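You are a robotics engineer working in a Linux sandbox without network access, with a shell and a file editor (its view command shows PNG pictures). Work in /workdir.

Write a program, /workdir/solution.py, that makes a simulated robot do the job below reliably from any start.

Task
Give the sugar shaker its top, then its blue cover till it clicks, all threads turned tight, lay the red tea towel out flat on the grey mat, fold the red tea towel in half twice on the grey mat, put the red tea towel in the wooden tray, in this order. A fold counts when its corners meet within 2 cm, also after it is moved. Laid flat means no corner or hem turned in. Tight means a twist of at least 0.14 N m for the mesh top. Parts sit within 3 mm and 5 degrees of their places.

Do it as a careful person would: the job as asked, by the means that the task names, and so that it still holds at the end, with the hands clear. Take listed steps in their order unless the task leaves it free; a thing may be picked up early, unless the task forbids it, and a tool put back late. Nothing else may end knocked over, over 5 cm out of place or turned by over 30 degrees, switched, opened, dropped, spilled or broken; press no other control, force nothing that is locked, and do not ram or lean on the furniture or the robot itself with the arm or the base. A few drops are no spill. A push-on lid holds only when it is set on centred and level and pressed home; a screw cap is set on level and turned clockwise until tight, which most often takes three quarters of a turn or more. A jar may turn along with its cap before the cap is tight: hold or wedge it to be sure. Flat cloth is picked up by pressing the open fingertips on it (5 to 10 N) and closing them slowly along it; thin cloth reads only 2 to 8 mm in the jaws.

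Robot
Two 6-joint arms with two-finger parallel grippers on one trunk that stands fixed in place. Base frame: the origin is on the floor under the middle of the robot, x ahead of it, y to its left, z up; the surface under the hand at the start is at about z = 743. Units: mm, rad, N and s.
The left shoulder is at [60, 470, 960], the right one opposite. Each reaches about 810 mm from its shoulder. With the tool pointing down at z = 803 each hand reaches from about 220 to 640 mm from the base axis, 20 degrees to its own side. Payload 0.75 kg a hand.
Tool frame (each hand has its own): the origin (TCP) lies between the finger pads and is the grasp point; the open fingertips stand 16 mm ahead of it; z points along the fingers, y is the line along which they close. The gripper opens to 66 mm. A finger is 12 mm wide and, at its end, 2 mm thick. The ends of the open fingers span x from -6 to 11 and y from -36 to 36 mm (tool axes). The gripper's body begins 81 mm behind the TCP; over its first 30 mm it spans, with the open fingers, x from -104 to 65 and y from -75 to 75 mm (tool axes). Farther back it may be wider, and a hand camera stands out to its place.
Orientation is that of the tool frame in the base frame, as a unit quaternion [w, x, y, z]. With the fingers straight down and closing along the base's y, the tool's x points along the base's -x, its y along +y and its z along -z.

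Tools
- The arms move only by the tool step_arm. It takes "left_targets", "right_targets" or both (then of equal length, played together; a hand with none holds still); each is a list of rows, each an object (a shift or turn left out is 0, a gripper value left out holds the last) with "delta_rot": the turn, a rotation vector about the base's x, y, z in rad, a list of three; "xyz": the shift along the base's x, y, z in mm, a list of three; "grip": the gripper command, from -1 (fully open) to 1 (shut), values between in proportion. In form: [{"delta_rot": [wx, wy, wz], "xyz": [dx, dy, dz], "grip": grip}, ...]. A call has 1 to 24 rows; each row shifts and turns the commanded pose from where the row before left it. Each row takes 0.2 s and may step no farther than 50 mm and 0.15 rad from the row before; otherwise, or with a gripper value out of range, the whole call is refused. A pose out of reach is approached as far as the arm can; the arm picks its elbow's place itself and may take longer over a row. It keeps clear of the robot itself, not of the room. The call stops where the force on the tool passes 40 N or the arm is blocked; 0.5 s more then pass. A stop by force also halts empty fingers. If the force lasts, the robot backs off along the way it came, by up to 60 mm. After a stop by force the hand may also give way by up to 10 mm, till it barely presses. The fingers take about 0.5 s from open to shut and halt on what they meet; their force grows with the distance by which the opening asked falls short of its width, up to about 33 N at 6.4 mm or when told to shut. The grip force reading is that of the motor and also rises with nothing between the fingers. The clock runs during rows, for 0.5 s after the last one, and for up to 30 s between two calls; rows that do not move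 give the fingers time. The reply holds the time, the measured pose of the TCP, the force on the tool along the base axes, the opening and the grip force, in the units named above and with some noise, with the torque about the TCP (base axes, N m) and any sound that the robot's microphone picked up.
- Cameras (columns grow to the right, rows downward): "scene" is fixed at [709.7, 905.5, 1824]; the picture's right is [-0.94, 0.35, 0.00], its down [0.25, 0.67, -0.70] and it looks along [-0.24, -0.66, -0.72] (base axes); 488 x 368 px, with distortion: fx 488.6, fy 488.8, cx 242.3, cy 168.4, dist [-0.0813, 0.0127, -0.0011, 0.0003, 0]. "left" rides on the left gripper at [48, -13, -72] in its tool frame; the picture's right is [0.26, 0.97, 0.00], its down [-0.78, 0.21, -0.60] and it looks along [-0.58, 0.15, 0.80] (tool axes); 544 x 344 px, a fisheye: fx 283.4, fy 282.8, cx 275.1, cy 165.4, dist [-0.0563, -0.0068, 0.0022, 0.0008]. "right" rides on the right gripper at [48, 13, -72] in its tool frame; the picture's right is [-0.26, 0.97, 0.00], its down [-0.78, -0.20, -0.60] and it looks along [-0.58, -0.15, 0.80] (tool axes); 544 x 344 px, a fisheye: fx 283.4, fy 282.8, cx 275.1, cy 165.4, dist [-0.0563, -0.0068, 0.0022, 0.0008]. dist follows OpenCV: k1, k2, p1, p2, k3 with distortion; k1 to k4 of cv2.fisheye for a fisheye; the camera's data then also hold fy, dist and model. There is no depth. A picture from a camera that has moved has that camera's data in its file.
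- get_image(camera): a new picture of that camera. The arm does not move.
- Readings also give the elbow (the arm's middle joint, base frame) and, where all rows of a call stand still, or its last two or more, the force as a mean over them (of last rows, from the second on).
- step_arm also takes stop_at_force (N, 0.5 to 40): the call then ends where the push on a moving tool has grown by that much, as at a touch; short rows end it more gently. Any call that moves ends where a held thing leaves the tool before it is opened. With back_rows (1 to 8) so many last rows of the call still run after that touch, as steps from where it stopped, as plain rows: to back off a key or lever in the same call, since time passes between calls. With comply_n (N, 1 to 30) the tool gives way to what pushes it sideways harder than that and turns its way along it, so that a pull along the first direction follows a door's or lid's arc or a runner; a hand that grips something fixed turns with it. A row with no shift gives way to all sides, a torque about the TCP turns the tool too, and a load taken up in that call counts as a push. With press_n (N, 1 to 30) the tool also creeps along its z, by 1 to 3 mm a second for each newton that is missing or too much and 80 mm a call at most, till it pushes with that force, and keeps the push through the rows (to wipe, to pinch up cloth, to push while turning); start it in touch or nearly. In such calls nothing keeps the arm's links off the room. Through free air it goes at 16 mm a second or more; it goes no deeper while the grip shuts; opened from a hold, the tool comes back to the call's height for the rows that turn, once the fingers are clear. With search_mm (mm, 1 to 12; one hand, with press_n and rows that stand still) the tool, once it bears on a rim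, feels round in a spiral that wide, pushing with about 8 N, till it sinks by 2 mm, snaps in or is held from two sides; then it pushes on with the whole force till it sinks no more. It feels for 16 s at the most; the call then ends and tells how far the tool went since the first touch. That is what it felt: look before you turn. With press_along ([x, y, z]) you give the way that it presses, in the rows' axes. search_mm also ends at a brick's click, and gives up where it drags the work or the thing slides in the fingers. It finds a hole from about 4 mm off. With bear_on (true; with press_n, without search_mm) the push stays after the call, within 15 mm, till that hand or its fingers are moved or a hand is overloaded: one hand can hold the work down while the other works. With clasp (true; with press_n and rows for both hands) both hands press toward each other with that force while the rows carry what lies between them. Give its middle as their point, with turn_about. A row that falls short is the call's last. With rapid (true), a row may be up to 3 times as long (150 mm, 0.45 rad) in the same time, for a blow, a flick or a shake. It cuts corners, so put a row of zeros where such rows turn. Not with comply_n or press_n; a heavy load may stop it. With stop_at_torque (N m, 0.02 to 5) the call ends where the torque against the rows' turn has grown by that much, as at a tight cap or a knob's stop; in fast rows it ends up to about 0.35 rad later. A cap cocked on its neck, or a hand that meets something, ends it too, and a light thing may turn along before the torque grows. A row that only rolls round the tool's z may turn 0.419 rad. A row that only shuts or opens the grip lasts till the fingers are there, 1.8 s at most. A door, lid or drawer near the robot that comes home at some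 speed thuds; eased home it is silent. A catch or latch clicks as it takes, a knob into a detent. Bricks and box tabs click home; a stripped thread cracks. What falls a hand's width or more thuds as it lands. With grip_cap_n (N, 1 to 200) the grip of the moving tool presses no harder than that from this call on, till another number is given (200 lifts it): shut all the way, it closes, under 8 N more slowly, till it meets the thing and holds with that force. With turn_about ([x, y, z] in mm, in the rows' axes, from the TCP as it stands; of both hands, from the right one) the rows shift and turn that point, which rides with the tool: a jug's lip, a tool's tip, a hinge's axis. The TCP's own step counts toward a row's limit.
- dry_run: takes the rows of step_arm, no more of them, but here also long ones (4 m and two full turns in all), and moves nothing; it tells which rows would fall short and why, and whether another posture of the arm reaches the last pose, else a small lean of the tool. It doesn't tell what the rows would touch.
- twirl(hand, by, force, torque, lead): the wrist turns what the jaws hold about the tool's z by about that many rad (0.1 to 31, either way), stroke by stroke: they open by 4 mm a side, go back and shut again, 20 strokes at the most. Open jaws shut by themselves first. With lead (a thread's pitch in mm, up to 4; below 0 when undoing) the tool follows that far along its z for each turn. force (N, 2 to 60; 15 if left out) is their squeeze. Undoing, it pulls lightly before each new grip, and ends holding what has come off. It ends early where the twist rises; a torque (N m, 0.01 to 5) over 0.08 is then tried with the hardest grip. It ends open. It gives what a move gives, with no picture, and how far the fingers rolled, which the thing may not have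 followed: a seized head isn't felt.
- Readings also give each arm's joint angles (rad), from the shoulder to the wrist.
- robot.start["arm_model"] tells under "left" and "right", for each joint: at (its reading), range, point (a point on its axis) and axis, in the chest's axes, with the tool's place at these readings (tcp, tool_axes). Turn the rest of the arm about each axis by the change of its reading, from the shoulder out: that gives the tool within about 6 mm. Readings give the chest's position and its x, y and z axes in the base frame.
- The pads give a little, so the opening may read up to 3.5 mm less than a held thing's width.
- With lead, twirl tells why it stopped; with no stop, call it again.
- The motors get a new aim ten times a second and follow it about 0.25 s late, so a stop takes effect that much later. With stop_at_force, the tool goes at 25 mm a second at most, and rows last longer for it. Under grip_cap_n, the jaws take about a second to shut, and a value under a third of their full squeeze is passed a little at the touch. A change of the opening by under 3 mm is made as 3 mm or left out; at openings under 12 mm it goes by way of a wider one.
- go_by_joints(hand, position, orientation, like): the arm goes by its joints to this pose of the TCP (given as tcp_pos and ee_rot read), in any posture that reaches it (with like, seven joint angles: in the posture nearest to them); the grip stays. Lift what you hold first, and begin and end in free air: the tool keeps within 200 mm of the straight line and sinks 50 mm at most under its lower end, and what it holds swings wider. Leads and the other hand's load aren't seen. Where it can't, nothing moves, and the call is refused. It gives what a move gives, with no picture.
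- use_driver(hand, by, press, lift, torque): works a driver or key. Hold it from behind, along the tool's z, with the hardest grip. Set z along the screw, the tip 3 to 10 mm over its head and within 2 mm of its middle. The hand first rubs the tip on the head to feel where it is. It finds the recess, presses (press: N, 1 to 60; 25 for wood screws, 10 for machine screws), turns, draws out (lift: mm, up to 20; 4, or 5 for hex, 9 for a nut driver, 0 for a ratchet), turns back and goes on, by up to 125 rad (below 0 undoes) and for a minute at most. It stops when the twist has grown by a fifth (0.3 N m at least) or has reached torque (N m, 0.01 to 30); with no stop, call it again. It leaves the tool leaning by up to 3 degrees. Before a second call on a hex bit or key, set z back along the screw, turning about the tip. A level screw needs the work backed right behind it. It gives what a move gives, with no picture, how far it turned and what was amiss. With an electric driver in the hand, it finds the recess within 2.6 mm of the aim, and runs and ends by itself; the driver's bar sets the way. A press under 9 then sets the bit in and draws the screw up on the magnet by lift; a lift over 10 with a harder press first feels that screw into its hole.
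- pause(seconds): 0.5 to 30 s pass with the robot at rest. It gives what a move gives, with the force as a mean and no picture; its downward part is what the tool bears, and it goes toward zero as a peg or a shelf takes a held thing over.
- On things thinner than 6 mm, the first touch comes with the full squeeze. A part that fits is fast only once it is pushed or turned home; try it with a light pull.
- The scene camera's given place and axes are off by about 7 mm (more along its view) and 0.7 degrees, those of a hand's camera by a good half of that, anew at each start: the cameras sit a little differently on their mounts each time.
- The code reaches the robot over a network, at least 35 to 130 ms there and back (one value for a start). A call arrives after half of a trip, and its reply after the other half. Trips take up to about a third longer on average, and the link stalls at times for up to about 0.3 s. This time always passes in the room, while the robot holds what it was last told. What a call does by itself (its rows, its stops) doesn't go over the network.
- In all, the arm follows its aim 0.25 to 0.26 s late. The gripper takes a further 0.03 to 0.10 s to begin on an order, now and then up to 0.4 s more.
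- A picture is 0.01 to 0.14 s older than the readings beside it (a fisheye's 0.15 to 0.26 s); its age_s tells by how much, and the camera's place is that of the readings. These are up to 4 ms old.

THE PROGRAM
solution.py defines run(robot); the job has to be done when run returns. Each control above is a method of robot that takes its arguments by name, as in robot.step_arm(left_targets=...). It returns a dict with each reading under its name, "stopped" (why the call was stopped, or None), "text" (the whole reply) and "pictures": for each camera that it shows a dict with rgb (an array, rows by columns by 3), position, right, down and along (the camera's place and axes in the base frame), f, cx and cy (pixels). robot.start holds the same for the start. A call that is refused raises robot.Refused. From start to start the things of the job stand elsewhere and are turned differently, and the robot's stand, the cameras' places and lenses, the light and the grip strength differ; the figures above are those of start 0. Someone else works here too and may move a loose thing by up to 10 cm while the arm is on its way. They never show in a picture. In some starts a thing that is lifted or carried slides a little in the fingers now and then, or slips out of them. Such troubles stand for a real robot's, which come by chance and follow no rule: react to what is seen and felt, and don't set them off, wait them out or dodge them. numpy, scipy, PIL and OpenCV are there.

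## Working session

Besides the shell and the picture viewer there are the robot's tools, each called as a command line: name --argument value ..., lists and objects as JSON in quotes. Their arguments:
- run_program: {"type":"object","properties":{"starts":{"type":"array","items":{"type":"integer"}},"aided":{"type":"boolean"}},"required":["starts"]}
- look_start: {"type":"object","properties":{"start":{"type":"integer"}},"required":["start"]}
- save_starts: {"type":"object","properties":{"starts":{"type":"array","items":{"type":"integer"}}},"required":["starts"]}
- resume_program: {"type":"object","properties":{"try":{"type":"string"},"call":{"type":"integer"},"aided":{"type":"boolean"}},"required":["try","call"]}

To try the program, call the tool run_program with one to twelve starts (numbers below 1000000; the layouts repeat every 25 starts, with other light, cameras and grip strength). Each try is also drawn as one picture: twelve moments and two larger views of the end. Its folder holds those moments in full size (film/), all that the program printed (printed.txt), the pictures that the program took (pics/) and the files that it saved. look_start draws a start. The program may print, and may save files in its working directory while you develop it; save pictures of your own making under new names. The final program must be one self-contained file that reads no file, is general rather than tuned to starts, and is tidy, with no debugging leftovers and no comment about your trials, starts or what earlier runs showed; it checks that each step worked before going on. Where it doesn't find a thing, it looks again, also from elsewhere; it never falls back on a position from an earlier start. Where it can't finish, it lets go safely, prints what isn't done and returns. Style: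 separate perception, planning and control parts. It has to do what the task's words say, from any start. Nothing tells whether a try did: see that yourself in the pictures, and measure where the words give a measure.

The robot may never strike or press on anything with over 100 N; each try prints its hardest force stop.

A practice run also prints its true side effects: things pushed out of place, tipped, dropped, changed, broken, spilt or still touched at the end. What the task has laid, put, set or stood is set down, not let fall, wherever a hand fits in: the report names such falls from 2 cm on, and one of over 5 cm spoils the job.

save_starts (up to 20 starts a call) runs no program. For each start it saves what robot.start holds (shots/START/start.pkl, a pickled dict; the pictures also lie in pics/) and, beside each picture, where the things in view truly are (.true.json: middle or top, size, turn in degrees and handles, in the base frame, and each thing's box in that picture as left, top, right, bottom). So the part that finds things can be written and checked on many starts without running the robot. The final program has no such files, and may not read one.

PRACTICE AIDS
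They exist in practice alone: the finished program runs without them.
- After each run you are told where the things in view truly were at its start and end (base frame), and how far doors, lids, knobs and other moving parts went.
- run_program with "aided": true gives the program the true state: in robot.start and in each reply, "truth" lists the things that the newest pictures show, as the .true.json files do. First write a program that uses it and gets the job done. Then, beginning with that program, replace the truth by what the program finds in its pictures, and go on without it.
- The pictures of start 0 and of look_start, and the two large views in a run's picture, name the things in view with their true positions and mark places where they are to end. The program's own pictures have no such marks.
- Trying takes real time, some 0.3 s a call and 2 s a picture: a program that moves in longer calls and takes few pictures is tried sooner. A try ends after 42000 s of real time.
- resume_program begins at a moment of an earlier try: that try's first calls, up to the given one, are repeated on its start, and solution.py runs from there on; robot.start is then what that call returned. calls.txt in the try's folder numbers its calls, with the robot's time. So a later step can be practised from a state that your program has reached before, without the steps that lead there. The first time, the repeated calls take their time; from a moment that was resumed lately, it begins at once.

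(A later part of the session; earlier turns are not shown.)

```bash
cd /workdir; cat src/20_cloth_vision.py src/68_cloth.py
```

```text
# ======================================================================================
# Perception: the towel
# ======================================================================================

def redness(camera):
    """How far each pixel's hue lies toward the towel's red; about 0 for the table, the mat and the wood."""
    red, green, blue = np.log(cv2.GaussianBlur(camera.rgb, (0, 0), 0.7) + 10.0).transpose(2, 0, 1)
    hue = red + blue - 2 * green
    plain = (np.abs(hue) < 0.09) & (green > np.log(80.0))
    hue = hue - (np.median(hue[plain]) if plain.any() else 0.0)
    return np.where((red > green + 0.05) & (red > np.log(45.0)), hue, 0.0).astype(np.float32)


Corner = collections.namedtuple("Corner", "tip inward bluntness")


class ClothMap:
    """The towel's footprint; nearer cameras count far more."""

    STEP = 1.5

    def __init__(self, cameras, z=MAT_Z + 2):
        self.cameras, self.grid = cameras, Grid(TABLE_AREA, self.STEP)
        points = np.dstack([self.grid.xy, np.full(self.grid.xy.shape[:2], z)])
        votes = np.zeros(points.shape[:2])
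        for camera in cameras:
            pixels, nearness = camera.project(points), (200 / length(points - camera.position)) ** 6
            valid, hue = camera.sees(pixels), sample(redness(camera), pixels)
            red = cv2.morphologyEx((hue > 0.1).astype(np.uint8), cv2.MORPH_OPEN, disc(1)) & valid
            cloth = cv2.morphologyEx(red, cv2.MORPH_CLOSE, disc(20))
            votes += cv2.erode(valid.astype(np.uint8), disc(3)) * nearness * (2.0 * cloth - 1)
        contours = cv2.findContours((votes > 0).astype(np.uint8), cv2.RETR_EXTERNAL, cv2.CHAIN_APPROX_NONE)[0]
        if not contours:
            raise Failure("the red towel is not in sight")
        contour = max(contours, key=cv2.contourArea)
        self.mask = cv2.drawContours(np.zeros(votes.shape, np.uint8), [contour], 0, 1, -1)
        beside_bare = cv2.dilate((votes < 0).astype(np.uint8), disc(2))[contour[:, 0, 1], contour[:, 0, 0]] > 0
        self.outline = self.grid.place(contour[beside_bare, 0])
        self.share = self.mask.sum() * self.STEP ** 2 / TOWEL_SIZE.prod()
        self.depths = cv2.distanceTransform(self.mask, cv2.DIST_L2, 5) * self.STEP

    @property
    def centre(self):
        return self.grid.xy[self.mask > 0].mean(0)

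    def depth(self, points):
        """How far inside the footprint these points lie."""
        return sample(self.depths, self.grid.cell(points))

    def dent(self, place, size):
        """How far the outline reaches into a rectangle at the most."""
        inside = np.abs((self.outline - place[:2, 3]) @ place[:2, :2])
        return np.min(size / 2 - inside, axis=1).max()

    def corner(self, near, inward, within=70.0):
        """The outline's tip near a point, the direction that halves it, and how much it lacks of a square corner."""
        close = self.outline[length(self.outline - near[:2]) < within]
        if len(close) < 20:
            raise Failure("a corner of the towel is not where it was expected")
        inward = unit(inward[:2])
        for _ in range(3):
            reach = close @ inward
            tip = close[reach < reach.min() + 2].mean(0)
            offsets = self.outline - tip
            ring, side = np.abs(length(offsets) - 50) < 25, offsets @ [-inward[1], inward[0]]
            hems = [offsets[ring & (sign * side > 0)].astype(np.float32) for sign in (1, -1)]
            if min(map(len, hems)) < 10:
                break
            lines = np.array([cv2.fitLine(hem, cv2.DIST_HUBER, 0, 0.01, 0.01).reshape(2, 2) for hem in hems])
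            inward = unit(np.sign(np.sum(lines[:, 0] * lines[:, 1], 1)) @ lines[:, 0] + 0.01 * inward)
        reach = close @ inward
        return Corner(tip, inward, np.ptp(close[reach < reach.min() + 6] @ [-inward[1], inward[0]]) / 2 - 6)

    def corners(self):
        """The four corners, by end (1 is far from the robot, -1 near) and by the hand on whose side they lie."""
        box = cv2.boxPoints(cv2.minAreaRect(self.grid.xy[self.mask > 0].astype(np.float32)))
        corners = {}
        for end, hand in itertools.product((1, -1), HANDS):
            index = np.argmax((box - box.mean(0)) @ [end / np.ptp(box[:, 0]), SIDE[hand] / np.ptp(box[:, 1])])
            sides = unit(box[[index - 1, index - 3]] - box[index])
            nearest = self.outline[np.argmin(length(self.outline - box[index]))]
            corners[end, hand] = self.corner(nearest, sides.sum(0), 70.0)
        return corners


def fit_rectangle(corners, size):
    """The frame of the rectangle of this size that fits four corners best, and how far one lies off its place at the most."""
    tips = np.array([at_height(corner.tip, MAT_Z) for corner in corners.values()])
    ideal = np.array([[end * size[0] / 2, SIDE[hand] * size[1] / 2, 0.0] for end, hand in corners])
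    place = frame(tips.mean(0), turn(np.arctan2(np.cross(ideal, tips)[:, 2].sum(), np.sum(ideal * tips)) * UP))
    return place, length(carry(place, ideal) - tips).max()


def side_lengths(corners):
    """Of four corners: the lengths of the two sides that lead away from the robot, and of the two others."""
    return (np.array([length(corners[1, hand].tip - corners[-1, hand].tip) for hand in HANDS]),
            np.array([length(corners[end, "left"].tip - corners[end, "right"].tip) for end in (1, -1)]))


def stripes_along(camera, start, end, inward):
    """The share of the pattern's contrast, in a band inside a hem, that stays the same along that hem."""
    shade, best = np.log(camera.rgb[..., 1] + 10), 0.0
    for slant in np.linspace(-12, 12, 7):
        line = np.linspace(start - slant * inward, end + slant * inward, 60)
        band = line[:, None] + np.arange(8.0, 66.0, 2.0)[:, None] * inward
        pixels = camera.project(np.dstack([band, np.full(band.shape[:2], MAT_Z + 5)]))
        values, valid = sample(shade, pixels), camera.sees(pixels)
        if valid.mean() > 0.5:
            values = (values - values[valid].mean()) * valid
            best = max(best, np.var(values.mean(0)) / (np.var(values) + 1e-9) / valid.mean())
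    return best


def plaid_phase(cloth, corner, z):
    """How far a crossing of the plaid's stripes lies from a corner's tip along both hems, and the stripes' directions."""
    camera = min(cloth.cameras, key=lambda camera: length(camera.position[:2] - corner.tip))
    depths, fits = np.mgrid[14.0:92.0, 14.0:92.0].reshape(2, -1).T, []
    angles = 2 * np.pi * depths / PLAID_PERIOD
    waves = np.c_[np.sin(angles), np.cos(angles), np.ones(len(depths))]
    for twist in np.radians(np.arange(-16, 17, 2)):
        axes = turn((heading(corner.inward) - np.pi / 4 + twist) * UP)[:, :2].T
        pixels = camera.project(at_height(corner.tip, z) + depths[None] @ axes)
        red, green, _ = np.log(sample(camera.rgb, pixels)[0] + 10).T
        weights = camera.sees(pixels)[0] * np.exp(-(length(depths - 42) / 42) ** 2)
        terms = np.linalg.lstsq(waves * weights[:, None], (green - red) * weights, rcond=None)[0]
        misfit = length((waves @ terms - green + red) * weights) / (length(weights) + 1e-9)
        fits.append((misfit, np.arctan2(terms[:2], terms[2:4]) * PLAID_PERIOD / (2 * np.pi), axes[:, :2]))
    return min(fits, key=lambda fit: fit[0])[1:]


def stacked_tips(cloth, stack, z, top_phase):
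    """The corners that show in a stack from above: the uppermost by its plaid, and those that stick out under it."""
    phase, axes = plaid_phase(cloth, stack, z)
    close = cloth.outline[length(cloth.outline - stack.tip) < 50]
    return np.array([stack.tip + ((phase - top_phase + 11) % PLAID_PERIOD - 11) @ axes]
                    + [close[np.argmin(close @ level_direction(heading(stack.inward) + side)[:2])] for side in (-0.4, 0, 0.4)])


def crease_across(camera, corner):
    """How clearly a dark line runs across a corner of two layers, as where the upper one's tip is tucked under."""
    axes = turn((heading(corner.inward) - np.pi / 4) * UP)[:, :2].T
    points = at_height(corner.tip, MAT_Z + 3) + np.mgrid[-1:31:0.5, -1:31:0.5].transpose(1, 2, 0) @ axes
    shade = cv2.GaussianBlur(np.log(sample(camera.rgb, camera.project(points))[..., 0] + 10), (0, 0), 1.5)
    return cv2.filter2D(cv2.Sobel(shade, -1, 1, 1), -1, np.eye(13)[::-1].copy())[12:-12, 12:-12].max()


def relief(cameras, points):
    """How high the plaid lies over a raster of points: where its pictures from several places agree best."""
    def blurred(values, width):
        return cv2.GaussianBlur(values.astype(np.float32), (0, 0), width)

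    shades = [blurred(np.log((camera.rgb[..., 0] + 10) / (camera.rgb[..., 1] + 10)), 0.7) for camera in cameras]
    heights, scores = np.arange(-6.0, 32.0), []
    for height in heights:
        views = []
        for camera, shade in zip(cameras, shades):
            pixels = camera.project(points + height * UP)
            values, valid = sample(shade, pixels), camera.sees(pixels)
            views.append(((values - blurred(values * valid, 3) / (blurred(valid, 3) + 1e-3)) * valid, valid))
        sums = np.sum([(blurred(one * two, 5), np.sqrt(blurred(one ** 2 * in_two, 5) * blurred(two ** 2 * in_one, 5)))
                       for (one, in_one), (two, in_two) in itertools.combinations(views, 2)], axis=0)
        scores.append((sums[0] / (sums[1] + 1e-4)).ravel())
    return heights[0] + peak_offsets(np.transpose(scores))[0].reshape(points.shape[:2])


def lump_height(cameras, tips, z):
    """How far a packet bulges on average near the last of its four tips, as it does over a corner that is turned in."""
    hems = unit(sorted(tips[1:3] - tips[3], key=length))
    points = at_height(tips[3], z) + np.mgrid[0:120:1.5, 0:120:1.5].transpose(1, 2, 0) @ np.pad(hems, ((0, 0), (0, 1)))
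    heights = relief(cameras, points)[4:, 4:]
    return heights[:66, :46].mean() - np.percentile(heights, 25)


def lowest_tip(camera, grip):
    """A guess at the lowest point of the towel that hangs from the grip and its width just above, or None."""
    step, across = 1.5, unit(np.cross(grip - camera.position, UP))
    drop, side = np.meshgrid(np.arange(0.0, grip[2] - MAT_Z, step), np.arange(-180.0, 180.0, step), indexing="ij")
    points = grip + side[..., None] * across - drop[..., None] * UP
    pixels = camera.project(points)
    valid = camera.sees(pixels)
    red = cv2.morphologyEx((valid & (sample(redness(camera), pixels) > 0.1)).astype(np.uint8), cv2.MORPH_OPEN,
                           np.ones((3, 1), np.uint8))
    _, labels, stats, _ = cv2.connectedComponentsWithStats(cv2.morphologyEx(red, cv2.MORPH_CLOSE, disc(5)))
    towel = (labels > 0) & (stats[labels, cv2.CC_STAT_AREA] > 400)
    if not towel.any():
        return None
    rows, columns = np.nonzero(towel)
    row, column = rows.max(), int(np.median(columns[rows >= rows.max() - 1]))
    if row + 5 > len(valid) or not valid[row:row + 5, max(column - 4, 0):column + 5].all():
        return None
    _, parts = cv2.connectedComponents(towel[max(row - 17, 0):row + 1].astype(np.uint8))
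    own = parts[-1][towel[row]][0]
    return points[row, column], step * np.sum(parts[0] == own)


def meeting_point(eyes, guesses):
    """The point nearest to the lines of sight from the eyes through the guesses, as low as the lowest line passes."""
    eyes, guesses = np.array(eyes), np.array(guesses)
    rays, distances = unit(guesses - eyes), length(guesses - eyes)
    weights = (np.eye(3) - 0.999 * rays[:, :, None] * rays[:, None]) / distances[:, None, None] ** 2
    point = np.linalg.solve(weights.sum(0), np.einsum("nij,nj->i", weights, guesses))
    return at_height(point, np.min(eyes[:, 2] + rays[:, 2] * length(point - eyes)))


def sheet_heading(headings, widths):
    """The heading of an upright sheet that looks this wide along these headings."""
    candidates = np.radians(np.arange(0.0, 180.0, 3.0))
    shown = np.abs(np.sin(np.array(headings) - candidates[:, None]))
    return candidates[np.argmax(shown @ widths / length(shown))]


# ======================================================================================
# Perception: the tray
# ======================================================================================

def spot_tray(cameras, step):
    """The frame of the middle of the tray's floor, with x along its length, or None."""
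    grid = Grid(TABLE_AREA, step)
    votes = np.zeros(grid.xy.shape[:2])
    for camera in cameras:
        colours, valid = grid.view(camera, TRAY_RIM_Z)
        red, green, blue = np.log((colours + 5) / table_white(camera)).transpose(2, 0, 1)
        wood = (green - blue > 0.15) & (red - green > 0.05) & (red - green < 1.5 * (green - blue)) & (red > -1.5)
        red_cloth = ((red + blue - 2 * green > 0.2) & (red - green > 0.3)).astype(np.uint8)
        covered = cv2.morphologyEx(cv2.morphologyEx(red_cloth, cv2.MORPH_OPEN, disc(1)), cv2.MORPH_CLOSE, disc(13 / step))
        votes += valid * np.where(covered, 0.3, 2.0 * wood - 1)
    votes = np.clip(votes, -1, 1)
    x, y, angle, score = best_rectangle(grid, votes, -votes, TRAY_SIZE, 15.0, np.radians(np.arange(-44, 45, 2)))
    return frame([x, y, TRAY_FLOOR_Z], turn(angle * UP)) if score > 0.4 else None

# ======================================================================================
# Planning: handling cloth
# ======================================================================================

PINCH_FORCE = 7.0
FIRM_GRIP = 14.0
THINNEST_GRIP, THICKEST_GRIP = 0.05, 25.0
DOWN = [0.0, 0.0, -1.0]


def holds_cloth(arm):
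    return THINNEST_GRIP < arm.opening < THICKEST_GRIP


def through(*stations):
    return {hand: [station[hand] for station in stations] for hand in stations[0]}


def pinch_pose(arm, point, closing):
    """Both fingertips on the table round a point, closing along a heading; None if out of reach."""
    azimuth = min(closing + np.pi / 2, closing - np.pi / 2, key=lambda angle: abs(wrap(angle - arm.bearing(point))))
    for lean in np.arange(0.0, 0.85, 0.05):
        pose = tip_pose(at_height(point, MAT_Z + 2), tool_pose(np.zeros(3), azimuth, lean))
        if arm.reaches(pose) and arm.reaches(shifted(pose, 50 * UP)):
            return pose
    return None


def pinch_inside(cloth, arm, opening):
    """The pinch nearest to the middle of the towel that has both fingertips well on the cloth."""
    closing = arm.bearing(cloth.centre) + np.pi / 2
    offsets = np.mgrid[-90:91:3.0, -90:91:3.0].reshape(2, -1).T
    pads = np.array(list(itertools.product((-opening / 2, 0, opening / 2), (-4, 4))))
    depth = cloth.depth(cloth.centre + offsets[:, None] + pads @ turn(closing * UP)[:2, :2].T).min(1)
    return pinch_pose(arm, cloth.centre + offsets[np.argmin(length(offsets) + 5 * np.clip(12 - depth, 0, None))], closing)


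def press_through(rig, rows, force):
    """Plays rows while pressing down, and goes on where cloth that shifts between the closing fingers ends a call."""
    while all(rows.values()):
        stop = re.search(r"row (\d+).*left the tool", rig.send(rows, press_n=force, press_along=DOWN)["stopped"] or "")
        if stop is None:
            break
        rows = {hand: part[max(int(stop[1]), 1):] for hand, part in rows.items()}


def slide_fingers(rig, shifts, start, end, force, count=10):
    """Changes the opening slowly while the fingertips press down and each hand makes its shift."""
    openings = np.linspace(start, end, count + 1)[1:]
    press_through(rig, {hand: [{"xyz": (shift / count + 0.001 * UP).tolist(), "grip": grip_for(opening)} for opening in openings]
                        + [{"xyz": [0.0, 0.0, 0.0]}] * 2 for hand, shift in shifts.items()}, force)


def touch_down(rig, poses, opening, force):
    """Sets the fingertips on the cloth and presses."""
    rig.move({hand: shifted(pose, 50 * UP) for hand, pose in poses.items()}, grip=grip_for(opening))
    rig.settle({hand: shifted(pose, 15 * UP) for hand, pose in poses.items()}, tolerance=2.5, speed=120.0)
    rig.move(poses, speed=60.0)
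    rig.hold_still(list(poses), [None] * 3, press_n=force, press_along=DOWN)


def pinch(rig, poses, opening, force=PINCH_FORCE, shifts=None):
    """Presses the open fingertips on the cloth and closes them slowly along it; lets go again unless all hands hold it."""
    hands = list(poses)
    if any(pose is None for pose in poses.values()):
        return False
    touch_down(rig, poses, opening, force)
    slide_fingers(rig, shifts or dict.fromkeys(hands, np.zeros(3)), opening, 0.0, force)
    for arm in [rig.arms[hand] for hand in hands] * 2:
        if arm.squeeze < FIRM_GRIP:
            rig.hold_still([arm.hand], [grip_for(arm.opening + 4), SHUT, None])
    held = all(holds_cloth(rig.arms[hand]) for hand in hands)
    if not held:
        let_go(rig, hands, opening)
    return held


def carry_cloth(rig, goals, holding, speed=170.0, **options):
    """A move that fails if one of the holding hands loses the towel or does not arrive."""
    stopped = rig.move(goals, speed=speed, **options)["stopped"]
    if not all(holds_cloth(rig.arms[hand]) for hand in holding):
        raise Failure("the towel slipped out of the fingers")
    if stopped:
        rig.move({hand: goal[-1] if isinstance(goal, list) else goal for hand, goal in goals.items()}, speed=speed)
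    for hand in set(holding) & set(goals):
        rig.arms[hand].confirm(goals[hand])


def lifted(rig, hands, height):
    return {hand: rig.arms[hand].leaned(rig.arms[hand].tip + height * UP, rig.arms[hand].pose) for hand in hands}


def let_go(rig, hands, opening):
    rig.hold_still(hands, [grip_for(opening)])
    rig.move(lifted(rig, hands, 80.0), speed=120.0)
```

```bash
cd /workdir; ls runs | tail -22; cat dev/hooks2.py; grep -n "Setback\|pin\|PIN\|strip" runs/125_start363/log.txt | head -60
```

```text
124_start305
124_start307
124_start308
124_start326
124_start338
125_start350
125_start351
125_start352
125_start353
125_start354
125_start355
125_start356
125_start357
125_start358
125_start359
125_start362
125_start363
126_start362
127_start362
128_start362
129_start362
130_start362
def ctext(c): return [(k.tip.round().astype(int).tolist(), round(float(k.bluntness))) for k in c.values()]
def truth_line():
    if not STATE['truth']: return ''
    t = thing('red tea towel'); return f"TRUE {cs()} {sides()} top {t['top_z']} open {t['lies_open']} spread {spread4()}"
_corners = ClothMap.corners
def _logged_corners(self):
    c = _corners(self)
    place, miss = fit_rectangle(c, TOWEL_SIZE)
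    extra = f"miss {miss:.0f} dent {self.dent(place, TOWEL_SIZE):.0f}" if self.share > 0.7 else ''
    note('>> SURVEY', extra, [round(float(k.bluntness)) for k in c.values()], [x.round().tolist() for x in side_lengths(c)], truth_line()); return c
ClothMap.corners = _logged_corners
hook('flaps', lambda r, cam, *a: f"{ {h: round(float(v), 2) for h, v in r[1].items()} }")
hook('smooth_towel', lambda r, *a: 'FLAT' if r else 'gave up')
hook('fold_lengthwise', lambda r, rig, *a: (STATE['truth'] and snap(rig, 'strip', 'scene'), 'STRIP ' + truth_line())[1])
hook('pin_end', lambda r, rig, *a: (STATE['truth'] and snap(rig, 'pin', 'left'), str(rig.arms['left'].tip.round()) + truth_line())[1])
hook('shovel_corner', lambda r, rig, *a: (STATE['truth'] and snap(rig, 'shovel', 'right'), f"w{rig.arms['right'].opening} " + truth_line())[1])
hook('find_tray', lambda r, rig, *a: f"{r[:2, 3]} {np.degrees(heading(r[:3, 0])):.0f}" + (f" true {to_cal(np.array(thing('wooden tray')['centre'], float))[:2]} {thing('wooden tray')['yaw'] + 90:.0f}" if STATE['truth'] else ''))
hook('check_tray', lambda *a: 'DONE')
hook('put_towel_down')
_note = Rig.note
def _limited(self, reply):
    if STATE['t'] > LIMIT: raise KeyboardInterrupt('time')
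    return _note(self, reply)
Rig.note = _limited
hook('stacked_tips', lambda r, *a: f"GAP {length(r[:, None] - r).max():.0f} true {spread4() if STATE['truth'] else ''}")
214:[219 322s] >> < pinch True aim [array([499, 300, 745])] lean [0.0] l:w2.6 tip[501 297 746] c0@68
240:[243 366s] >> PRINT Setback: the towel slipped out of the fingers
264:[265 405s] >> < pinch False aim [array([447, -86, 745])] lean [0.0] 
278:[277 425s] >> < pinch True aim [array([438,  54, 745])] lean [0.0] l:w2.3 tip[453  37 750] c3@19
347:[341 533s] >> < pinch True aim [array([514, -78, 745])] lean [0.1] l:w1.7 tip[338 219 762] c3@24 r:w2.3 tip[512 -59 746] c0@22
381:[370 597s] >> < pinch True aim [array([496, 107, 745]), array([ 468, -276,  745])] lean [0.0, 0.5] l:w2.6 tip[497 107 750] c2@121 r:w2.6 tip[ 475 -275  748] c1@119
385:[374 606s] look 76 scene strip can [656, -431, 781] y-82 t0 | top [656, -431, 822] y50 t0 | cover [656, -431, 832] y-106 t0 | towel own [[498, -340, 745], [495, -339, 744], [503, 77, 744], [502, 75, 746]] top 766.0 open 0.49
390:[378 611s] look 77 left pin_end can [656, -431, 781] y-82 t0 | top [656, -431, 822] y50 t0 | cover [656, -431, 832] y-106 t0 | towel own [[498, -340, 745], [495, -339, 744], [503, 77, 744], [503, 75, 746]] top 766.0 open 0.5
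398:[386 622s] look 78 left pin can [656, -431, 781] y-82 t0 | top [656, -431, 822] y50 t0 | cover [656, -431, 832] y-106 t0 | towel own [[498, -340, 745], [495, -339, 744], [506, 73, 744], [506, 71, 748]] top 766.0 open 0.5
399:[386 622s] >> < pin_end [482.  57. 755.]TRUE [[496, -345, 745], [493, -344, 744], [508, 66, 744], [508, 64, 748]] [3, 412, 4, 411] top 766.0 open 0.5 spread 413.1
421:[405 658s] >> PRINT Setback: the folded towel's corners do not meet
444:[426 690s] >> < pinch False aim [array([432, -21, 745])] lean [0.0] 
458:[438 711s] >> < pinch True aim [array([391,  55, 745])] lean [0.0] l:w4.3 tip[409  45 752] c1@89
550:[524 856s] >> < pinch True aim [array([523,  79, 745])] lean [0.1] l:w2.3 tip[516  64 751] c1@21 r:w1.7 tip[ 330 -224  756] c2@20
598:[565 924s] >> < pinch True aim [array([477,  97, 745]), array([ 467, -288,  745])] lean [0.0, 0.5] l:w2.3 tip[478  96 750] c0@123 r:w2.3 tip[ 470 -288  748] c2@122
602:[569 934s] look 121 scene strip can [656, -431, 781] y-82 t0 | top [656, -431, 822] y50 t0 | cover [656, -431, 832] y-106 t0 | towel own [[502, 75, 744], [504, 76, 747], [498, -341, 746], [496, -341, 744]] top 766.0 open 0.49
607:[573 939s] look 122 left pin_end can [656, -431, 781] y-82 t0 | top [656, -431, 822] y50 t0 | cover [656, -431, 832] y-106 t0 | towel own [[502, 74, 744], [504, 76, 747], [498, -341, 746], [496, -341, 744]] top 766.0 open 0.51
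608:[573 939s] >> < pin_end FAILED the first fold did not come out square
609:[573 939s] >> PRINT Setback: the first fold did not come out square
635:[596 974s] >> < pinch True aim [array([ 484, -313,  745])] lean [0.0] r:w3.8 tip[ 488 -297  746] c3@18
721:[676 1116s] >> < pinch True aim [array([505, -76, 745])] lean [0.05] l:w1.7 tip[334 228 761] c1@17 r:w2.6 tip[504 -58 746] c2@22
755:[705 1170s] >> < pinch True aim [array([497,  95, 745]), array([ 471, -284,  745])] lean [0.0, 0.5] l:w2.3 tip[503  91 750] c0@119 r:w2.6 tip[ 473 -284  748] c2@121
759:[709 1179s] look 155 scene strip can [656, -431, 781] y-82 t0 | top [656, -431, 822] y50 t0 | cover [656, -431, 832] y-106 t0 | towel own [[499, 77, 748], [501, 79, 750], [501, -338, 746], [497, -335, 744]] top 765.0 open 0.49
764:[713 1184s] look 156 left pin_end can [656, -431, 781] y-82 t0 | top [656, -431, 822] y50 t0 | cover [656, -431, 832] y-106 t0 | towel own [[499, 77, 748], [502, 79, 751], [501, -338, 746], [497, -335, 744]] top 765.0 open 0.49
765:[713 1184s] >> < pin_end FAILED the first fold did not come out square
766:[713 1184s] >> PRINT Setback: the first fold did not come out square
792:[736 1220s] >> < pinch True aim [array([ 495, -307,  745])] lean [0.0] r:w2.6 tip[ 499 -291  746] c2@20
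859:[798 1325s] >> < pinch False aim [array([505,  68, 745])] lean [0.1] r:w1.7 tip[ 331 -227  763] c2@30
871:[809 1340s] >> < pinch True aim [array([494,  47, 745])] lean [0.1] l:w2.3 tip[494  32 751] c1@29 r:w1.7 tip[ 331 -227  763] c2@30
927:[858 1440s] >> < pinch True aim [array([474,  98, 745]), array([ 506, -279,  745])] lean [0.0, 0.5] l:w2.6 tip[477  95 749] c1@121 r:w2.3 tip[ 511 -277  748] c3@122
931:[862 1449s] look 190 scene strip can [656, -431, 781] y-82 t0 | top [656, -431, 822] y50 t0 | cover [656, -431, 832] y-106 t0 | towel own [[501, 75, 744], [503, 73, 745], [497, -338, 745], [493, -340, 744]] top 766.0 open 0.51
936:[866 1455s] look 191 left pin_end can [656, -431, 781] y-82 t0 | top [656, -431, 822] y50 t0 | cover [656, -431, 832] y-106 t0 | towel own [[502, 74, 744], [503, 73, 745], [497, -338, 745], [493, -340, 744]] top 766.0 open 0.51
944:[874 1465s] look 192 left pin can [656, -431, 781] y-82 t0 | top [656, -431, 822] y50 t0 | cover [656, -431, 832] y-106 t0 | towel own [[504, 72, 744], [506, 70, 745], [497, -338, 745], [493, -340, 744]] top 766.0 open 0.51
945:[874 1465s] >> < pin_end [481.  54. 755.]TRUE [[506, 65, 744], [508, 63, 745], [495, -343, 745], [491, -345, 744]] [3, 408, 5, 412] top 766.0 open 0.51 spread 412.1
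1007:[927 1556s] >> PRINT Setback: the folded towel's corners do not meet
1029:[947 1586s] >> < pinch True aim [array([ 475, -533,  745])] lean [0.0] r:w4.1 tip[ 480 -533  748] c3@108
1146:[1056 1774s] >> < pinch True aim [array([487,  79, 745])] lean [0.0] l:w8.4 tip[482  63 751] c0@12 r:w1.2 tip[ 333 -224  759] c3@16
1166:[1073 1806s] >> PRINT Setback: the towel did not open
1194:[1098 1850s] >> < pinch True aim [array([435,  85, 745])] lean [0.0] l:w2.3 tip[456  76 750] c1@21
1264:[1163 1962s] >> < pinch True aim [array([497,  83, 745])] lean [0.0] l:w2.3 tip[498  63 750] c0@23 r:w1.4 tip[ 333 -221  758] c3@24
1309:[1201 2029s] >> < pinch True aim [array([483,  88, 745]), array([ 485, -297,  745])] lean [0.0, 0.5] l:w2.3 tip[489  84 750] c0@101 r:w2.3 tip[ 489 -299  747] c3@120
1313:[1205 2038s] look 274 scene strip can [656, -431, 781] y-82 t0 | top [656, -431, 822] y50 t0 | cover [656, -431, 832] y-106 t0 | towel own [[481, 88, 754], [486, 61, 744], [499, -338, 744], [500, -328, 748]] top 770.0 open 0.49
1318:[1209 2043s] look 275 left pin_end can [656, -431, 781] y-82 t0 | top [656, -431, 822] y50 t0 | cover [656, -431, 832] y-106 t0 | towel own [[482, 84, 758], [486, 60, 744], [498, -338, 744], [499, -328, 748]] top 764.0 open 0.52
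1319:[1209 2043s] >> < pin_end FAILED the first fold did not come out square
1320:[1209 2043s] >> PRINT Setback: the first fold did not come out square
1346:[1232 2078s] >> < pinch True aim [array([ 397, -320,  745])] lean [0.0] r:w3.2 tip[ 423 -317  746] c3@86
```

```bash
cd /workdir; cat src/70_spread.py
```

```text
# ======================================================================================
# Planning: spreading the towel
# ======================================================================================

HANG_POINT = np.array([390.0, 0.0, 1310.0])
HANGING_ROLL = -2.4
CATCH_Z = 860.0
FIRST_DROP = 330.0
LONGEST_DROP = 475.0
CATCH_INSET = 20.0
CORNER_OPENING = 44.0
CORNER_MARGINS = np.array([12.0, 9.0])
BEFORE_TABLE = -205.0
MAT_MARGIN = 16.0
DOG_EAR = 6.5
STRETCH_INSET = 22.0
STRETCH_FORCE = 3.0
OVERDRAW = np.array([6.0, 8.0])
OVERHANG = 42.0
FARTHEST_TOUCH = 705.0

# A hold on a corner: the angle from the tool's azimuth to the corner's bisector, how far inside the long and the short
# hem it is, and whether the cloth is pinched up into a ridge.
Hold = collections.namedtuple("Hold", "angle inset ridged")
CAUGHT = Hold(0.0, np.array([13.0, 20.0]), False)


def side_by_side(x, y, z, span, lean):
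    return {hand: facing(hand, [x, y + SIDE[hand] * span / 2, z], lean) for hand in HANDS}


def hanging(hand, inward, roll, place=HANG_POINT, lean=1.4):
    """A hand that holds the towel up, rolled as far as the wrist goes so that a corner caught from below hangs unbent."""
    roll *= 1 - 0.3 * (inward - 0.92)
    return tip_pose(place, tool_pose(np.zeros(3), -SIDE[hand] * inward, lean, -SIDE[hand] * roll))


def half_hanging(arm, roll, goal):
    """The pose half way between holding the towel from above and hanging it up, half way to the goal."""
    return hanging(arm.hand, 0.8, 0.6 * roll, (arm.tip + goal) / 2, 0.9)


def catch_lowest_corner(rig, holder, roll, drop):
    """Takes the hanging towel's lowest corner edge-on with the free hand; gives its distance from the grip."""
    catcher, grip = other(holder), HANG_POINT.copy()

    def turns(share):
        return np.radians(10 + 85 * share), np.radians(80 + 40 * share)

    def towel_frame(share):
        return frame(grip, turn(-SIDE[holder] * turns(share)[0] * UP))

    def holder_pose(share):
        return hanging(holder, turns(share)[0], roll, grip)

    def catching(share, tip, setback):
        pose = facing(catcher, carry(towel_frame(share), tip) + CATCH_INSET * UP, 1.3, turns(share)[1])
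        return shifted(pose, -setback * unit(at_height(pose[:3, 2], 0)))

    def watching(share, tip, swing, distance):
        pose = facing(catcher, np.zeros(3), 0.95, turns(share)[1] + swing)
        eye = carry(towel_frame(share), tip) + 50 * UP - distance * unit(at_height(pose[:3, 2], 0))
        return shifted(pose, eye - carry(pose, rig.calibration.seats[catcher][:3, 3]))

    def sightings(tip, stations, distance):
        """Looks from stations (share of the turn, swing round the tip); gives the tip and the sheet's heading."""
        eyes, guesses, widths = [], [], []
        for share, swing in stations:
            for further, aside in ((0.0, 0.0), (50.0, 0.0), (30.0, 40.0), (30.0, -40.0)):
                aim = at_height(np.clip(tip, -70, 70), np.clip(tip[2] - further, -LONGEST_DROP - 15, -200))
                view = watching(share, aim, swing, distance + further) @ frame([0.0, aside, 0.0])
                carry_cloth(rig, {holder: holder_pose(share), catcher: view}, [holder], rest=6)
                camera, to_towel = rig.look(catcher, hide_arms=False), inverse(towel_frame(share))
                found = lowest_tip(camera, at_height(carry(towel_frame(share), aim), grip[2]))
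                if found is not None:
                    eyes.append(carry(to_towel, camera.position))
                    guesses.append(carry(to_towel, found[0]))
                    widths.append(found[1] / length(found[0] - camera.position))
                    tip = meeting_point(eyes, guesses)
                    break
        if len(eyes) < 2 or length(tip[:2]) > 200 or not 150 < -tip[2] < LONGEST_DROP + 50:
            raise Failure("the hanging towel's lowest corner was not seen")
        return tip, sheet_heading([heading(tip - eye) for eye in eyes], np.array(widths) * length(tip - np.array(eyes)))

    rig.hold_still([catcher], [OPEN])
    tip, sheet = sightings(-drop * UP, [(share, 0.0) for share in (0.9, 0.5, 0.1)], 270.0)
    edge_on = min(np.linspace(0, 1, 21), key=lambda share: abs(np.sin(SIDE[holder] * sum(turns(share)) - sheet)))
    crosswise = np.clip(edge_on + (0.6 if edge_on < 0.5 else -0.6), 0, 1)
    grip[2] = np.clip(CATCH_Z - tip[2], grip[2] - 100, grip[2])
    for share in (edge_on, edge_on, crosswise, crosswise):
        while share > 0.5 and not rig.arms[catcher].reaches(watching(share, tip, 0.0, 230.0)):
            share -= 0.05
        swing = 0.38 if share < 0.42 and rig.arms[catcher].reaches(watching(share, tip, 0.38, 250.0)) else -0.38
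        carry_cloth(rig, {holder: holder_pose(share), catcher: watching(share, tip, swing, 250.0)}, [holder], rest=4)
        tip = sightings(tip, [(share, swing), (share, 0.0)], 230.0)[0]
        rig.move({catcher: catching(share, tip, 110.0)})
        rig.settle({catcher: [catching(share, tip, 70.0), catching(share, tip, -18.0)]}, tolerance=4.0, speed=120.0)
        rig.hold_still([catcher], [SHUT, None, None])
        if holds_cloth(rig.arms[catcher]):
            rig.arms[catcher].hold = CAUGHT
            return length(tip)
        rig.hold_still([catcher], [OPEN])
        rig.move({catcher: catching(share, tip, 110.0)})
    raise Failure("the hanging towel's lowest corner was missed")


def bring_level(rig, holder, roll, span):
    """Brings both hands, each with its corner, to the same height."""
    catcher, level = other(holder), side_by_side(HANG_POINT[0], 0.0, 1100.0, 0.75 * span, 0.3)
    carry_cloth(rig, through({holder: half_hanging(rig.arms[holder], roll, level[holder][:3, 3]),
                              catcher: blend(rig.arms[catcher].pose, level[catcher], 0.5)}, level), HANDS)


def hand_over(rig, holder, roll):
    """Leaves the towel to the other hand, which hangs it up."""
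    taker, aside = other(holder), facing(holder, [HANG_POINT[0], SIDE[holder] * 300, 1080], 0.6)
    rig.hold_still([holder], [OPEN])
    carry_cloth(rig, {holder: aside}, [taker])
    carry_cloth(rig, {taker: [half_hanging(rig.arms[taker], roll, HANG_POINT), hanging(taker, 1.5, roll)]}, [taker])


def holding_corner(arm, tip, inward):
    """The pose in which a held corner points along a level direction into the towel."""
    return arm.leaned(tip, tool_pose(np.zeros(3), heading(inward) - arm.hold.angle))


def pinch_corners(rig, end, corners):
    """Pinches corners of the far (end 1) or near (-1) long hem along that hem, while the inner fingers stay put."""
    poses, shifts = {}, {}
    for hand, corner in corners.items():
        hem, side = (level_direction(heading(corner.inward) + sign * end * SIDE[hand] * np.pi / 4) for sign in (1, -1))
        shifts[hand] = CORNER_OPENING / 2 * hem
        poses[hand] = pinch_pose(rig.arms[hand], corner.tip + (CORNER_MARGINS @ [side, hem] + shifts[hand])[:2], heading(hem))
    if not pinch(rig, poses, CORNER_OPENING, shifts=shifts):
        return False
    for hand, corner in corners.items():
        azimuth = heading(poses[hand][:3, 1]) - np.pi / 2
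        rig.arms[hand].hold = Hold(heading(corner.inward) - azimuth, CORNER_MARGINS + [2.0, CORNER_OPENING], True)
    return True


def take_corner(rig, hand, corner, ends=(1, 1, 1)):
    """Pinches a corner after a close look at it; the ends say along which of its hems each try closes."""
    for end in ends:
        corner = ClothMap(look_down(rig, {hand: corner.tip + 30 * corner.inward}, 200.0)).corner(corner.tip, corner.inward)
        if pinch_corners(rig, end, {hand: corner}):
            return
    raise Failure("the fingers closed without the towel")


def take_by_middle(rig, cloth):
    hand = nearest_hand(rig, cloth.centre)
    retire(rig, [other(hand)])
    if not pinch(rig, {hand: pinch_inside(cloth, rig.arms[hand], 44.0)}, 44.0):
        raise Failure("the fingers closed without the towel")
    return hand, FIRST_DROP


def take_by_corner(rig, cloth):
    hand, corner = min(itertools.product(HANDS, cloth.corners().values()),
                       key=lambda pair: 2 * pair[1].bluntness + ((rig.arms[pair[0]].distance(pair[1].tip) - 420) / 50) ** 2)
    retire(rig, [other(hand)])
    take_corner(rig, hand, corner, (1, -1, 1))
    return hand, LONGEST_DROP


def lift_towel(rig, cloth):
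    """Picks the towel up, a heap by its middle and else by a corner, and hangs it up; gives the hand and the drop."""
    hand = nearest_hand(rig, cloth.centre)
    retire(rig, [other(hand)])
    cloth = ClothMap(cloth.cameras + look_twice(rig, hand, cloth.centre, 320.0), MAT_Z + 10)
    if cloth.share < 0.04:
        raise Failure("the towel is not where it was seen")
    first, second = (take_by_middle, take_by_corner) if cloth.share < 0.48 else (take_by_corner, take_by_middle)
    try:
        hand, drop = first(rig, cloth)
    except Failure:
        hand, drop = second(rig, cloth)
    arm = rig.arms[hand]
    carry_cloth(rig, {hand: [lifted(rig, [hand], 130.0)[hand],
                             facing(hand, at_height((arm.tip + HANG_POINT) / 2, 1150.0), 1.0, 1.2),
                             hanging(hand, 1.5, 0.0)]}, [hand])
    return hand, drop


def lay_diagonal(rig, span):
    """Draws the towel by its taut diagonal onto the mat, so that both free corners show; the hands keep hold."""
    x, y = rig.calibration.mat[0] - MAT_SIZE[0] / 2 + MAT_MARGIN, max(rig.calibration.mat[1], 0.0)

    def station(x, height):
        return {hand: holding_corner(arm, [x, y + SIDE[hand] * (span - 4) / 2, MAT_Z + height], [0, -SIDE[hand]])
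                for hand, arm in rig.arms.items()}

    carry_cloth(rig, through(station(450.0, 320.0), station(600.0, 275.0)), HANDS, rest=2)
    carry_cloth(rig, through(station(570.0, 235.0), station(x + 60, 40.0), station(x, 14.0)), HANDS, speed=140.0, rest=2)


def flaps(camera, grips):
    """Of a towel doubled between two grips: the free end of each hand's long hem, and how surely its flap is on top."""
    long, short = TOWEL_SIZE[::-1] ** 2 / length(TOWEL_SIZE)
    ends, scores = {}, dict.fromkeys(HANDS, 0.0)
    for hand in HANDS:
        along = unit(grips[other(hand)] - grips[hand])
        across = SIDE[hand] * np.array([-along[1], along[0]])
        held = grips[hand] - CATCH_INSET * along
        try:
            ends[hand] = ClothMap([camera]).corner(held + long * along + 0.92 * np.sqrt(long * short) * across,
                                                   -across - 0.2 * along, 90.0)
        except Failure:
            continue
        hem = ends[hand].tip - held
        scores[hand] = stripes_along(camera, held + 0.28 * hem, held + 0.68 * hem, -SIDE[hand] * unit([-hem[1], hem[0]]))
    return ends, scores


def take_upper_flap(rig, favoured):
    """Moves one hand from the laid diagonal to the free corner on top; gives the other hand and whether it worked."""
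    grips = {hand: arm.tip[:2] for hand, arm in rig.arms.items()}
    scores = flaps(rig.look("scene"), grips)[1]
    keeper = max(HANDS, key=lambda hand: scores[hand] + 0.1 * (hand == favoured))
    free = other(keeper)
    let_go(rig, [free], 44.0)
    ends, scores = flaps(look_down(rig, {free: (grips[free] + grips[keeper]) / 2 + [110.0, 0.0]}, 300.0)[0], grips)
    if keeper not in ends or scores[keeper] < max(scores[free], 0.2):
        return keeper, False
    take_corner(rig, free, ends[keeper])
    return keeper, TOWEL_SIZE[0] < length(rig.arms[keeper].tip - rig.arms[free].tip) < TOWEL_SIZE[1]


def take_long_hem(rig, holder, drop):
    """Changes hands at the hanging towel's lowest corner till a diagonal is held, and from it gets a long hem."""
    roll, favoured = 0.0, None
    for count in range(7):
        span = catch_lowest_corner(rig, holder, roll, drop)
        bring_level(rig, holder, roll, span)
        holder = other(holder)
        if count and span > TOWEL_SIZE[1] + 30:
            lay_diagonal(rig, min(span, LONGEST_DROP) - CATCH_INSET)
            holder, taken = take_upper_flap(rig, favoured)
            if taken:
                return
            favoured = other(holder)
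            carry_cloth(rig, lifted(rig, [holder], 200.0), [holder])
        roll, drop = HANGING_ROLL, LONGEST_DROP
        hand_over(rig, other(holder), roll)
    raise Failure("no long hem of the towel was caught")


def towel_place(rig):
    """The frame of the spread towel's middle: on the mat, as near to the robot's middle as its margin lets it."""
    slack, mat = (MAT_SIZE - TOWEL_SIZE) / 2 - MAT_MARGIN, mat_frame(rig.calibration.mat)
    return mat @ frame([-slack[0], np.clip(-mat[1, 3], -slack[1], slack[1]), 0.0])


def lay_by_hem(rig, end):
    """Hangs the towel up by the held hem and draws it out flat: by the far hem over the table's edge, or by the near one."""
    place, finish = towel_place(rig), end * TOWEL_SIZE[0] / 2

    def station(x, height):
        return {hand: holding_corner(arm, carry(place, [x - end * arm.hold.inset[0],
                                                        SIDE[hand] * (TOWEL_SIZE[1] / 2 - arm.hold.inset[1]), height]),
                                     [-end, -SIDE[hand]])
                for hand, arm in rig.arms.items()}

    carry_cloth(rig, through(lifted(rig, HANDS, 70.0), station(-20.0, 230.0), station(-20.0, 310.0)), HANDS)
    if end > 0:
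        route = [(BEFORE_TABLE + 12, 300.0), (BEFORE_TABLE + 12, 70.0), (BEFORE_TABLE + 120, 50.0)]
    else:
        route = [(min(220.0, 650.0 - place[0, 3]), 285.0), (125.0, 245.0), (40.0, 185.0)]
    carry_cloth(rig, through(*[station(*point) for point in route + [(finish - 30 * end, 35.0), (finish, 12.0)]]), HANDS,
                speed=140.0)
    rig.settle(station(finish, 12.0), tolerance=3.0, speed=60.0)
    rig.move(station(finish, 4.0), speed=60.0)
    rig.hold_still(HANDS, [grip_for(12.0)])
    slide_fingers(rig, {hand: arm.hold.ridged * SIDE[hand] * CORNER_OPENING / 2 * place[:3, 1] for hand, arm in rig.arms.items()},
                  12.0, CORNER_OPENING + 4, 2.0, 8)
    rig.move(lifted(rig, HANDS, 80.0), speed=120.0)


def find_towel(rig):
    """A rough map of the towel: by the scene camera, or else by the hands' cameras."""
    retire(rig, HANDS)
    for y in (None, 420.0, 200.0):
        cameras = ([rig.look("scene")] if y is None else
                   look_down(rig, {hand: np.array([470.0, SIDE[hand] * y]) for hand in HANDS}, 380.0))
        try:
            cloth = ClothMap(cameras, MAT_Z + 15)
        except Failure:
            continue
        if cloth.share > 0.07:
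            return cloth
    raise Failure("the red towel was not found")


def survey(rig, place, *stations):
    """Maps the towel from above; each station gives a point of the place's frame for each hand that looks."""
    rise(rig, list(stations[0]), 860.0)
    return ClothMap([camera for station in stations for camera in
                     look_down(rig, {hand: carry(place, [*point, 0.0]) for hand, point in station.items()}, 230.0)])


def bluntest(corners):
    return max(corner.bluntness for corner in corners.values())


def lies_flat(rig, cloth, corners):
    """Whether the towel fills its whole rectangle, and that on the mat."""
    place, miss = fit_rectangle(corners, TOWEL_SIZE)
    tips = carry(inverse(mat_frame(rig.calibration.mat)), [at_height(corner.tip, MAT_Z) for corner in corners.values()])
    return (miss < 7.5 and bluntest(corners) < DOG_EAR and cloth.dent(place, TOWEL_SIZE) < 10
            and np.all(np.abs(tips[:, :2]) < MAT_SIZE / 2 + 12))


def hem_flaws(corners):
    """For both long hems: how much is missing of their length and of their corners."""
    return {end: abs(size - TOWEL_SIZE[1]) + 2 * max(corners[end, hand].bluntness for hand in HANDS)
            for end, size in zip((1, -1), side_lengths(corners)[1])}


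def draw_over_edges(rig, corners):
    """Slides the towel past each edge of the mat and back, so that the edge catches and opens what is tucked under."""
    place, mat = fit_rectangle(corners, TOWEL_SIZE)[0], mat_frame(rig.calibration.mat)
    points = {hand: carry(place, [0.0, 0.3 * SIDE[hand] * TOWEL_SIZE[1], 3.0]) for hand in HANDS}
    tips, trips = np.array([at_height(corner.tip, MAT_Z) for corner in corners.values()]), []
    for axis, sign in itertools.product((0, 1), (1, -1)):
        way = sign * mat[:3, axis]
        hindmost = max(np.sort(tips @ way)[2] - OVERHANG, *(point @ way + 8 for point in points.values()))
        steps = [step for step in np.arange(0.0, mat[:3, 3] @ way + MAT_SIZE[axis] / 2 - hindmost, 2.0)
                 if all(arm.distance(points[hand] + step * way) < FARTHEST_TOUCH for hand, arm in rig.arms.items())]
        trips.append(max(steps, default=0.0) * way)
    poses = {hand: upright(arm, points[hand]) for hand, arm in rig.arms.items()}
    for trip in trips + [np.zeros(3)]:
        poses = {hand: arm.leaned(points[hand] + trip, poses[hand]) for hand, arm in rig.arms.items()}
    touch_down(rig, poses, 0.0, STRETCH_FORCE)
    for trip, sign in itertools.product(trips, (1, -1)):
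        slide_fingers(rig, dict.fromkeys(HANDS, sign * trip), 0.0, 0.0, STRETCH_FORCE, 12)
    rig.move(lifted(rig, HANDS, 80.0), speed=120.0)


def stretch_diagonal(rig, corners):
    """Draws the ends of the slacker diagonal apart under the fingertips."""
    end = min((1, -1), key=lambda end: length(corners[end, "left"].tip - corners[-end, "right"].tip))
    place, poses, shifts = blend(fit_rectangle(corners, TOWEL_SIZE)[0], towel_place(rig), 0.25), {}, {}
    for hand, arm in rig.arms.items():
        corner, signs = corners[end * SIDE[hand], hand], np.array([end, 1.0]) * SIDE[hand]
        point = at_height(corner.tip + STRETCH_INSET * corner.inward, MAT_Z + 3)
        poses[hand] = arm.leaned(point, upright(arm, point))
        shifts[hand] = carry(place, [*signs * (TOWEL_SIZE / 2 + OVERDRAW), 0.0]) - at_height(corner.tip, MAT_Z)
    touch_down(rig, poses, 0.0, STRETCH_FORCE)
    slide_fingers(rig, shifts, 0.0, 0.0, STRETCH_FORCE)
    rig.move(lifted(rig, HANDS, 80.0), speed=120.0)


def smooth_towel(rig):
    """Opens and stretches the towel, or lays it anew by its better hem, till it is flat; gives its map."""
    end, lays, remedies = 1, 0, []
    while True:
        cloth = survey(rig, towel_place(rig), *({hand: (x, SIDE[hand] * y) for hand in HANDS} for x, y in ((115, 185), (-125, 165))))
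        if cloth.share < 0.75:
            raise Failure("the towel did not open")
        corners = cloth.corners()
        if lies_flat(rig, cloth, corners):
            return cloth
        shortfall = np.max(TOWEL_SIZE - np.min(side_lengths(corners), axis=1))
        turned_in = bluntest(corners) >= DOG_EAR or shortfall > (11 if remedies else 22)
        if len(remedies) < 5 and fit_rectangle(corners, TOWEL_SIZE)[1] < 52:
            remedies.append(draw_over_edges if turned_in and draw_over_edges not in remedies[-1:] else stretch_diagonal)
            remedies[-1](rig, corners)
            continue
        flaws = hem_flaws(corners)
        end = end if flaws[end] + 8 < flaws[-end] else -end
        if lays == 3 or flaws[end] > 45:
            raise Failure("the towel did not come to lie flat")
        lays, remedies = lays + 1, []
        if pinch_corners(rig, end, {hand: corners[end, hand] for hand in HANDS}):
            lay_by_hem(rig, end)


def spread_towel(rig):
    """Lays the towel out flat on the mat; gives its map."""
    take_long_hem(rig, *lift_towel(rig, find_towel(rig)))
    lay_by_hem(rig, 1)
    return smooth_towel(rig)


def put_towel_down(rig):
    """Lays the towel on the mat if a hand holds it up, lets go and takes the hands away."""
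    idle, arm = sorted(rig.arms.values(), key=lambda arm: (holds_cloth(arm), arm.opening < THICKEST_GRIP, arm.tip[2]))
    hand, place = arm.hand, towel_place(rig)
    rig.hold_still([idle.hand], [OPEN])
    retire(rig, [idle.hand])
    if arm.opening < THICKEST_GRIP and arm.tip[2] > MAT_Z + 30:
        rise(rig, [hand], 1100.0)
        rig.roll(hand, -arm.joints[5])
        route = [at_height(place[:3, 3] * [0.9, 0, 0], 1100.0), carry(place, [0.0, SIDE[hand] * 160, 15.0])]
        rig.move({hand: [arm.leaned(point, upright(arm, point)) for point in route]}, speed=170.0)
    rig.hold_still([hand], [OPEN])
    retire(rig, HANDS)
```

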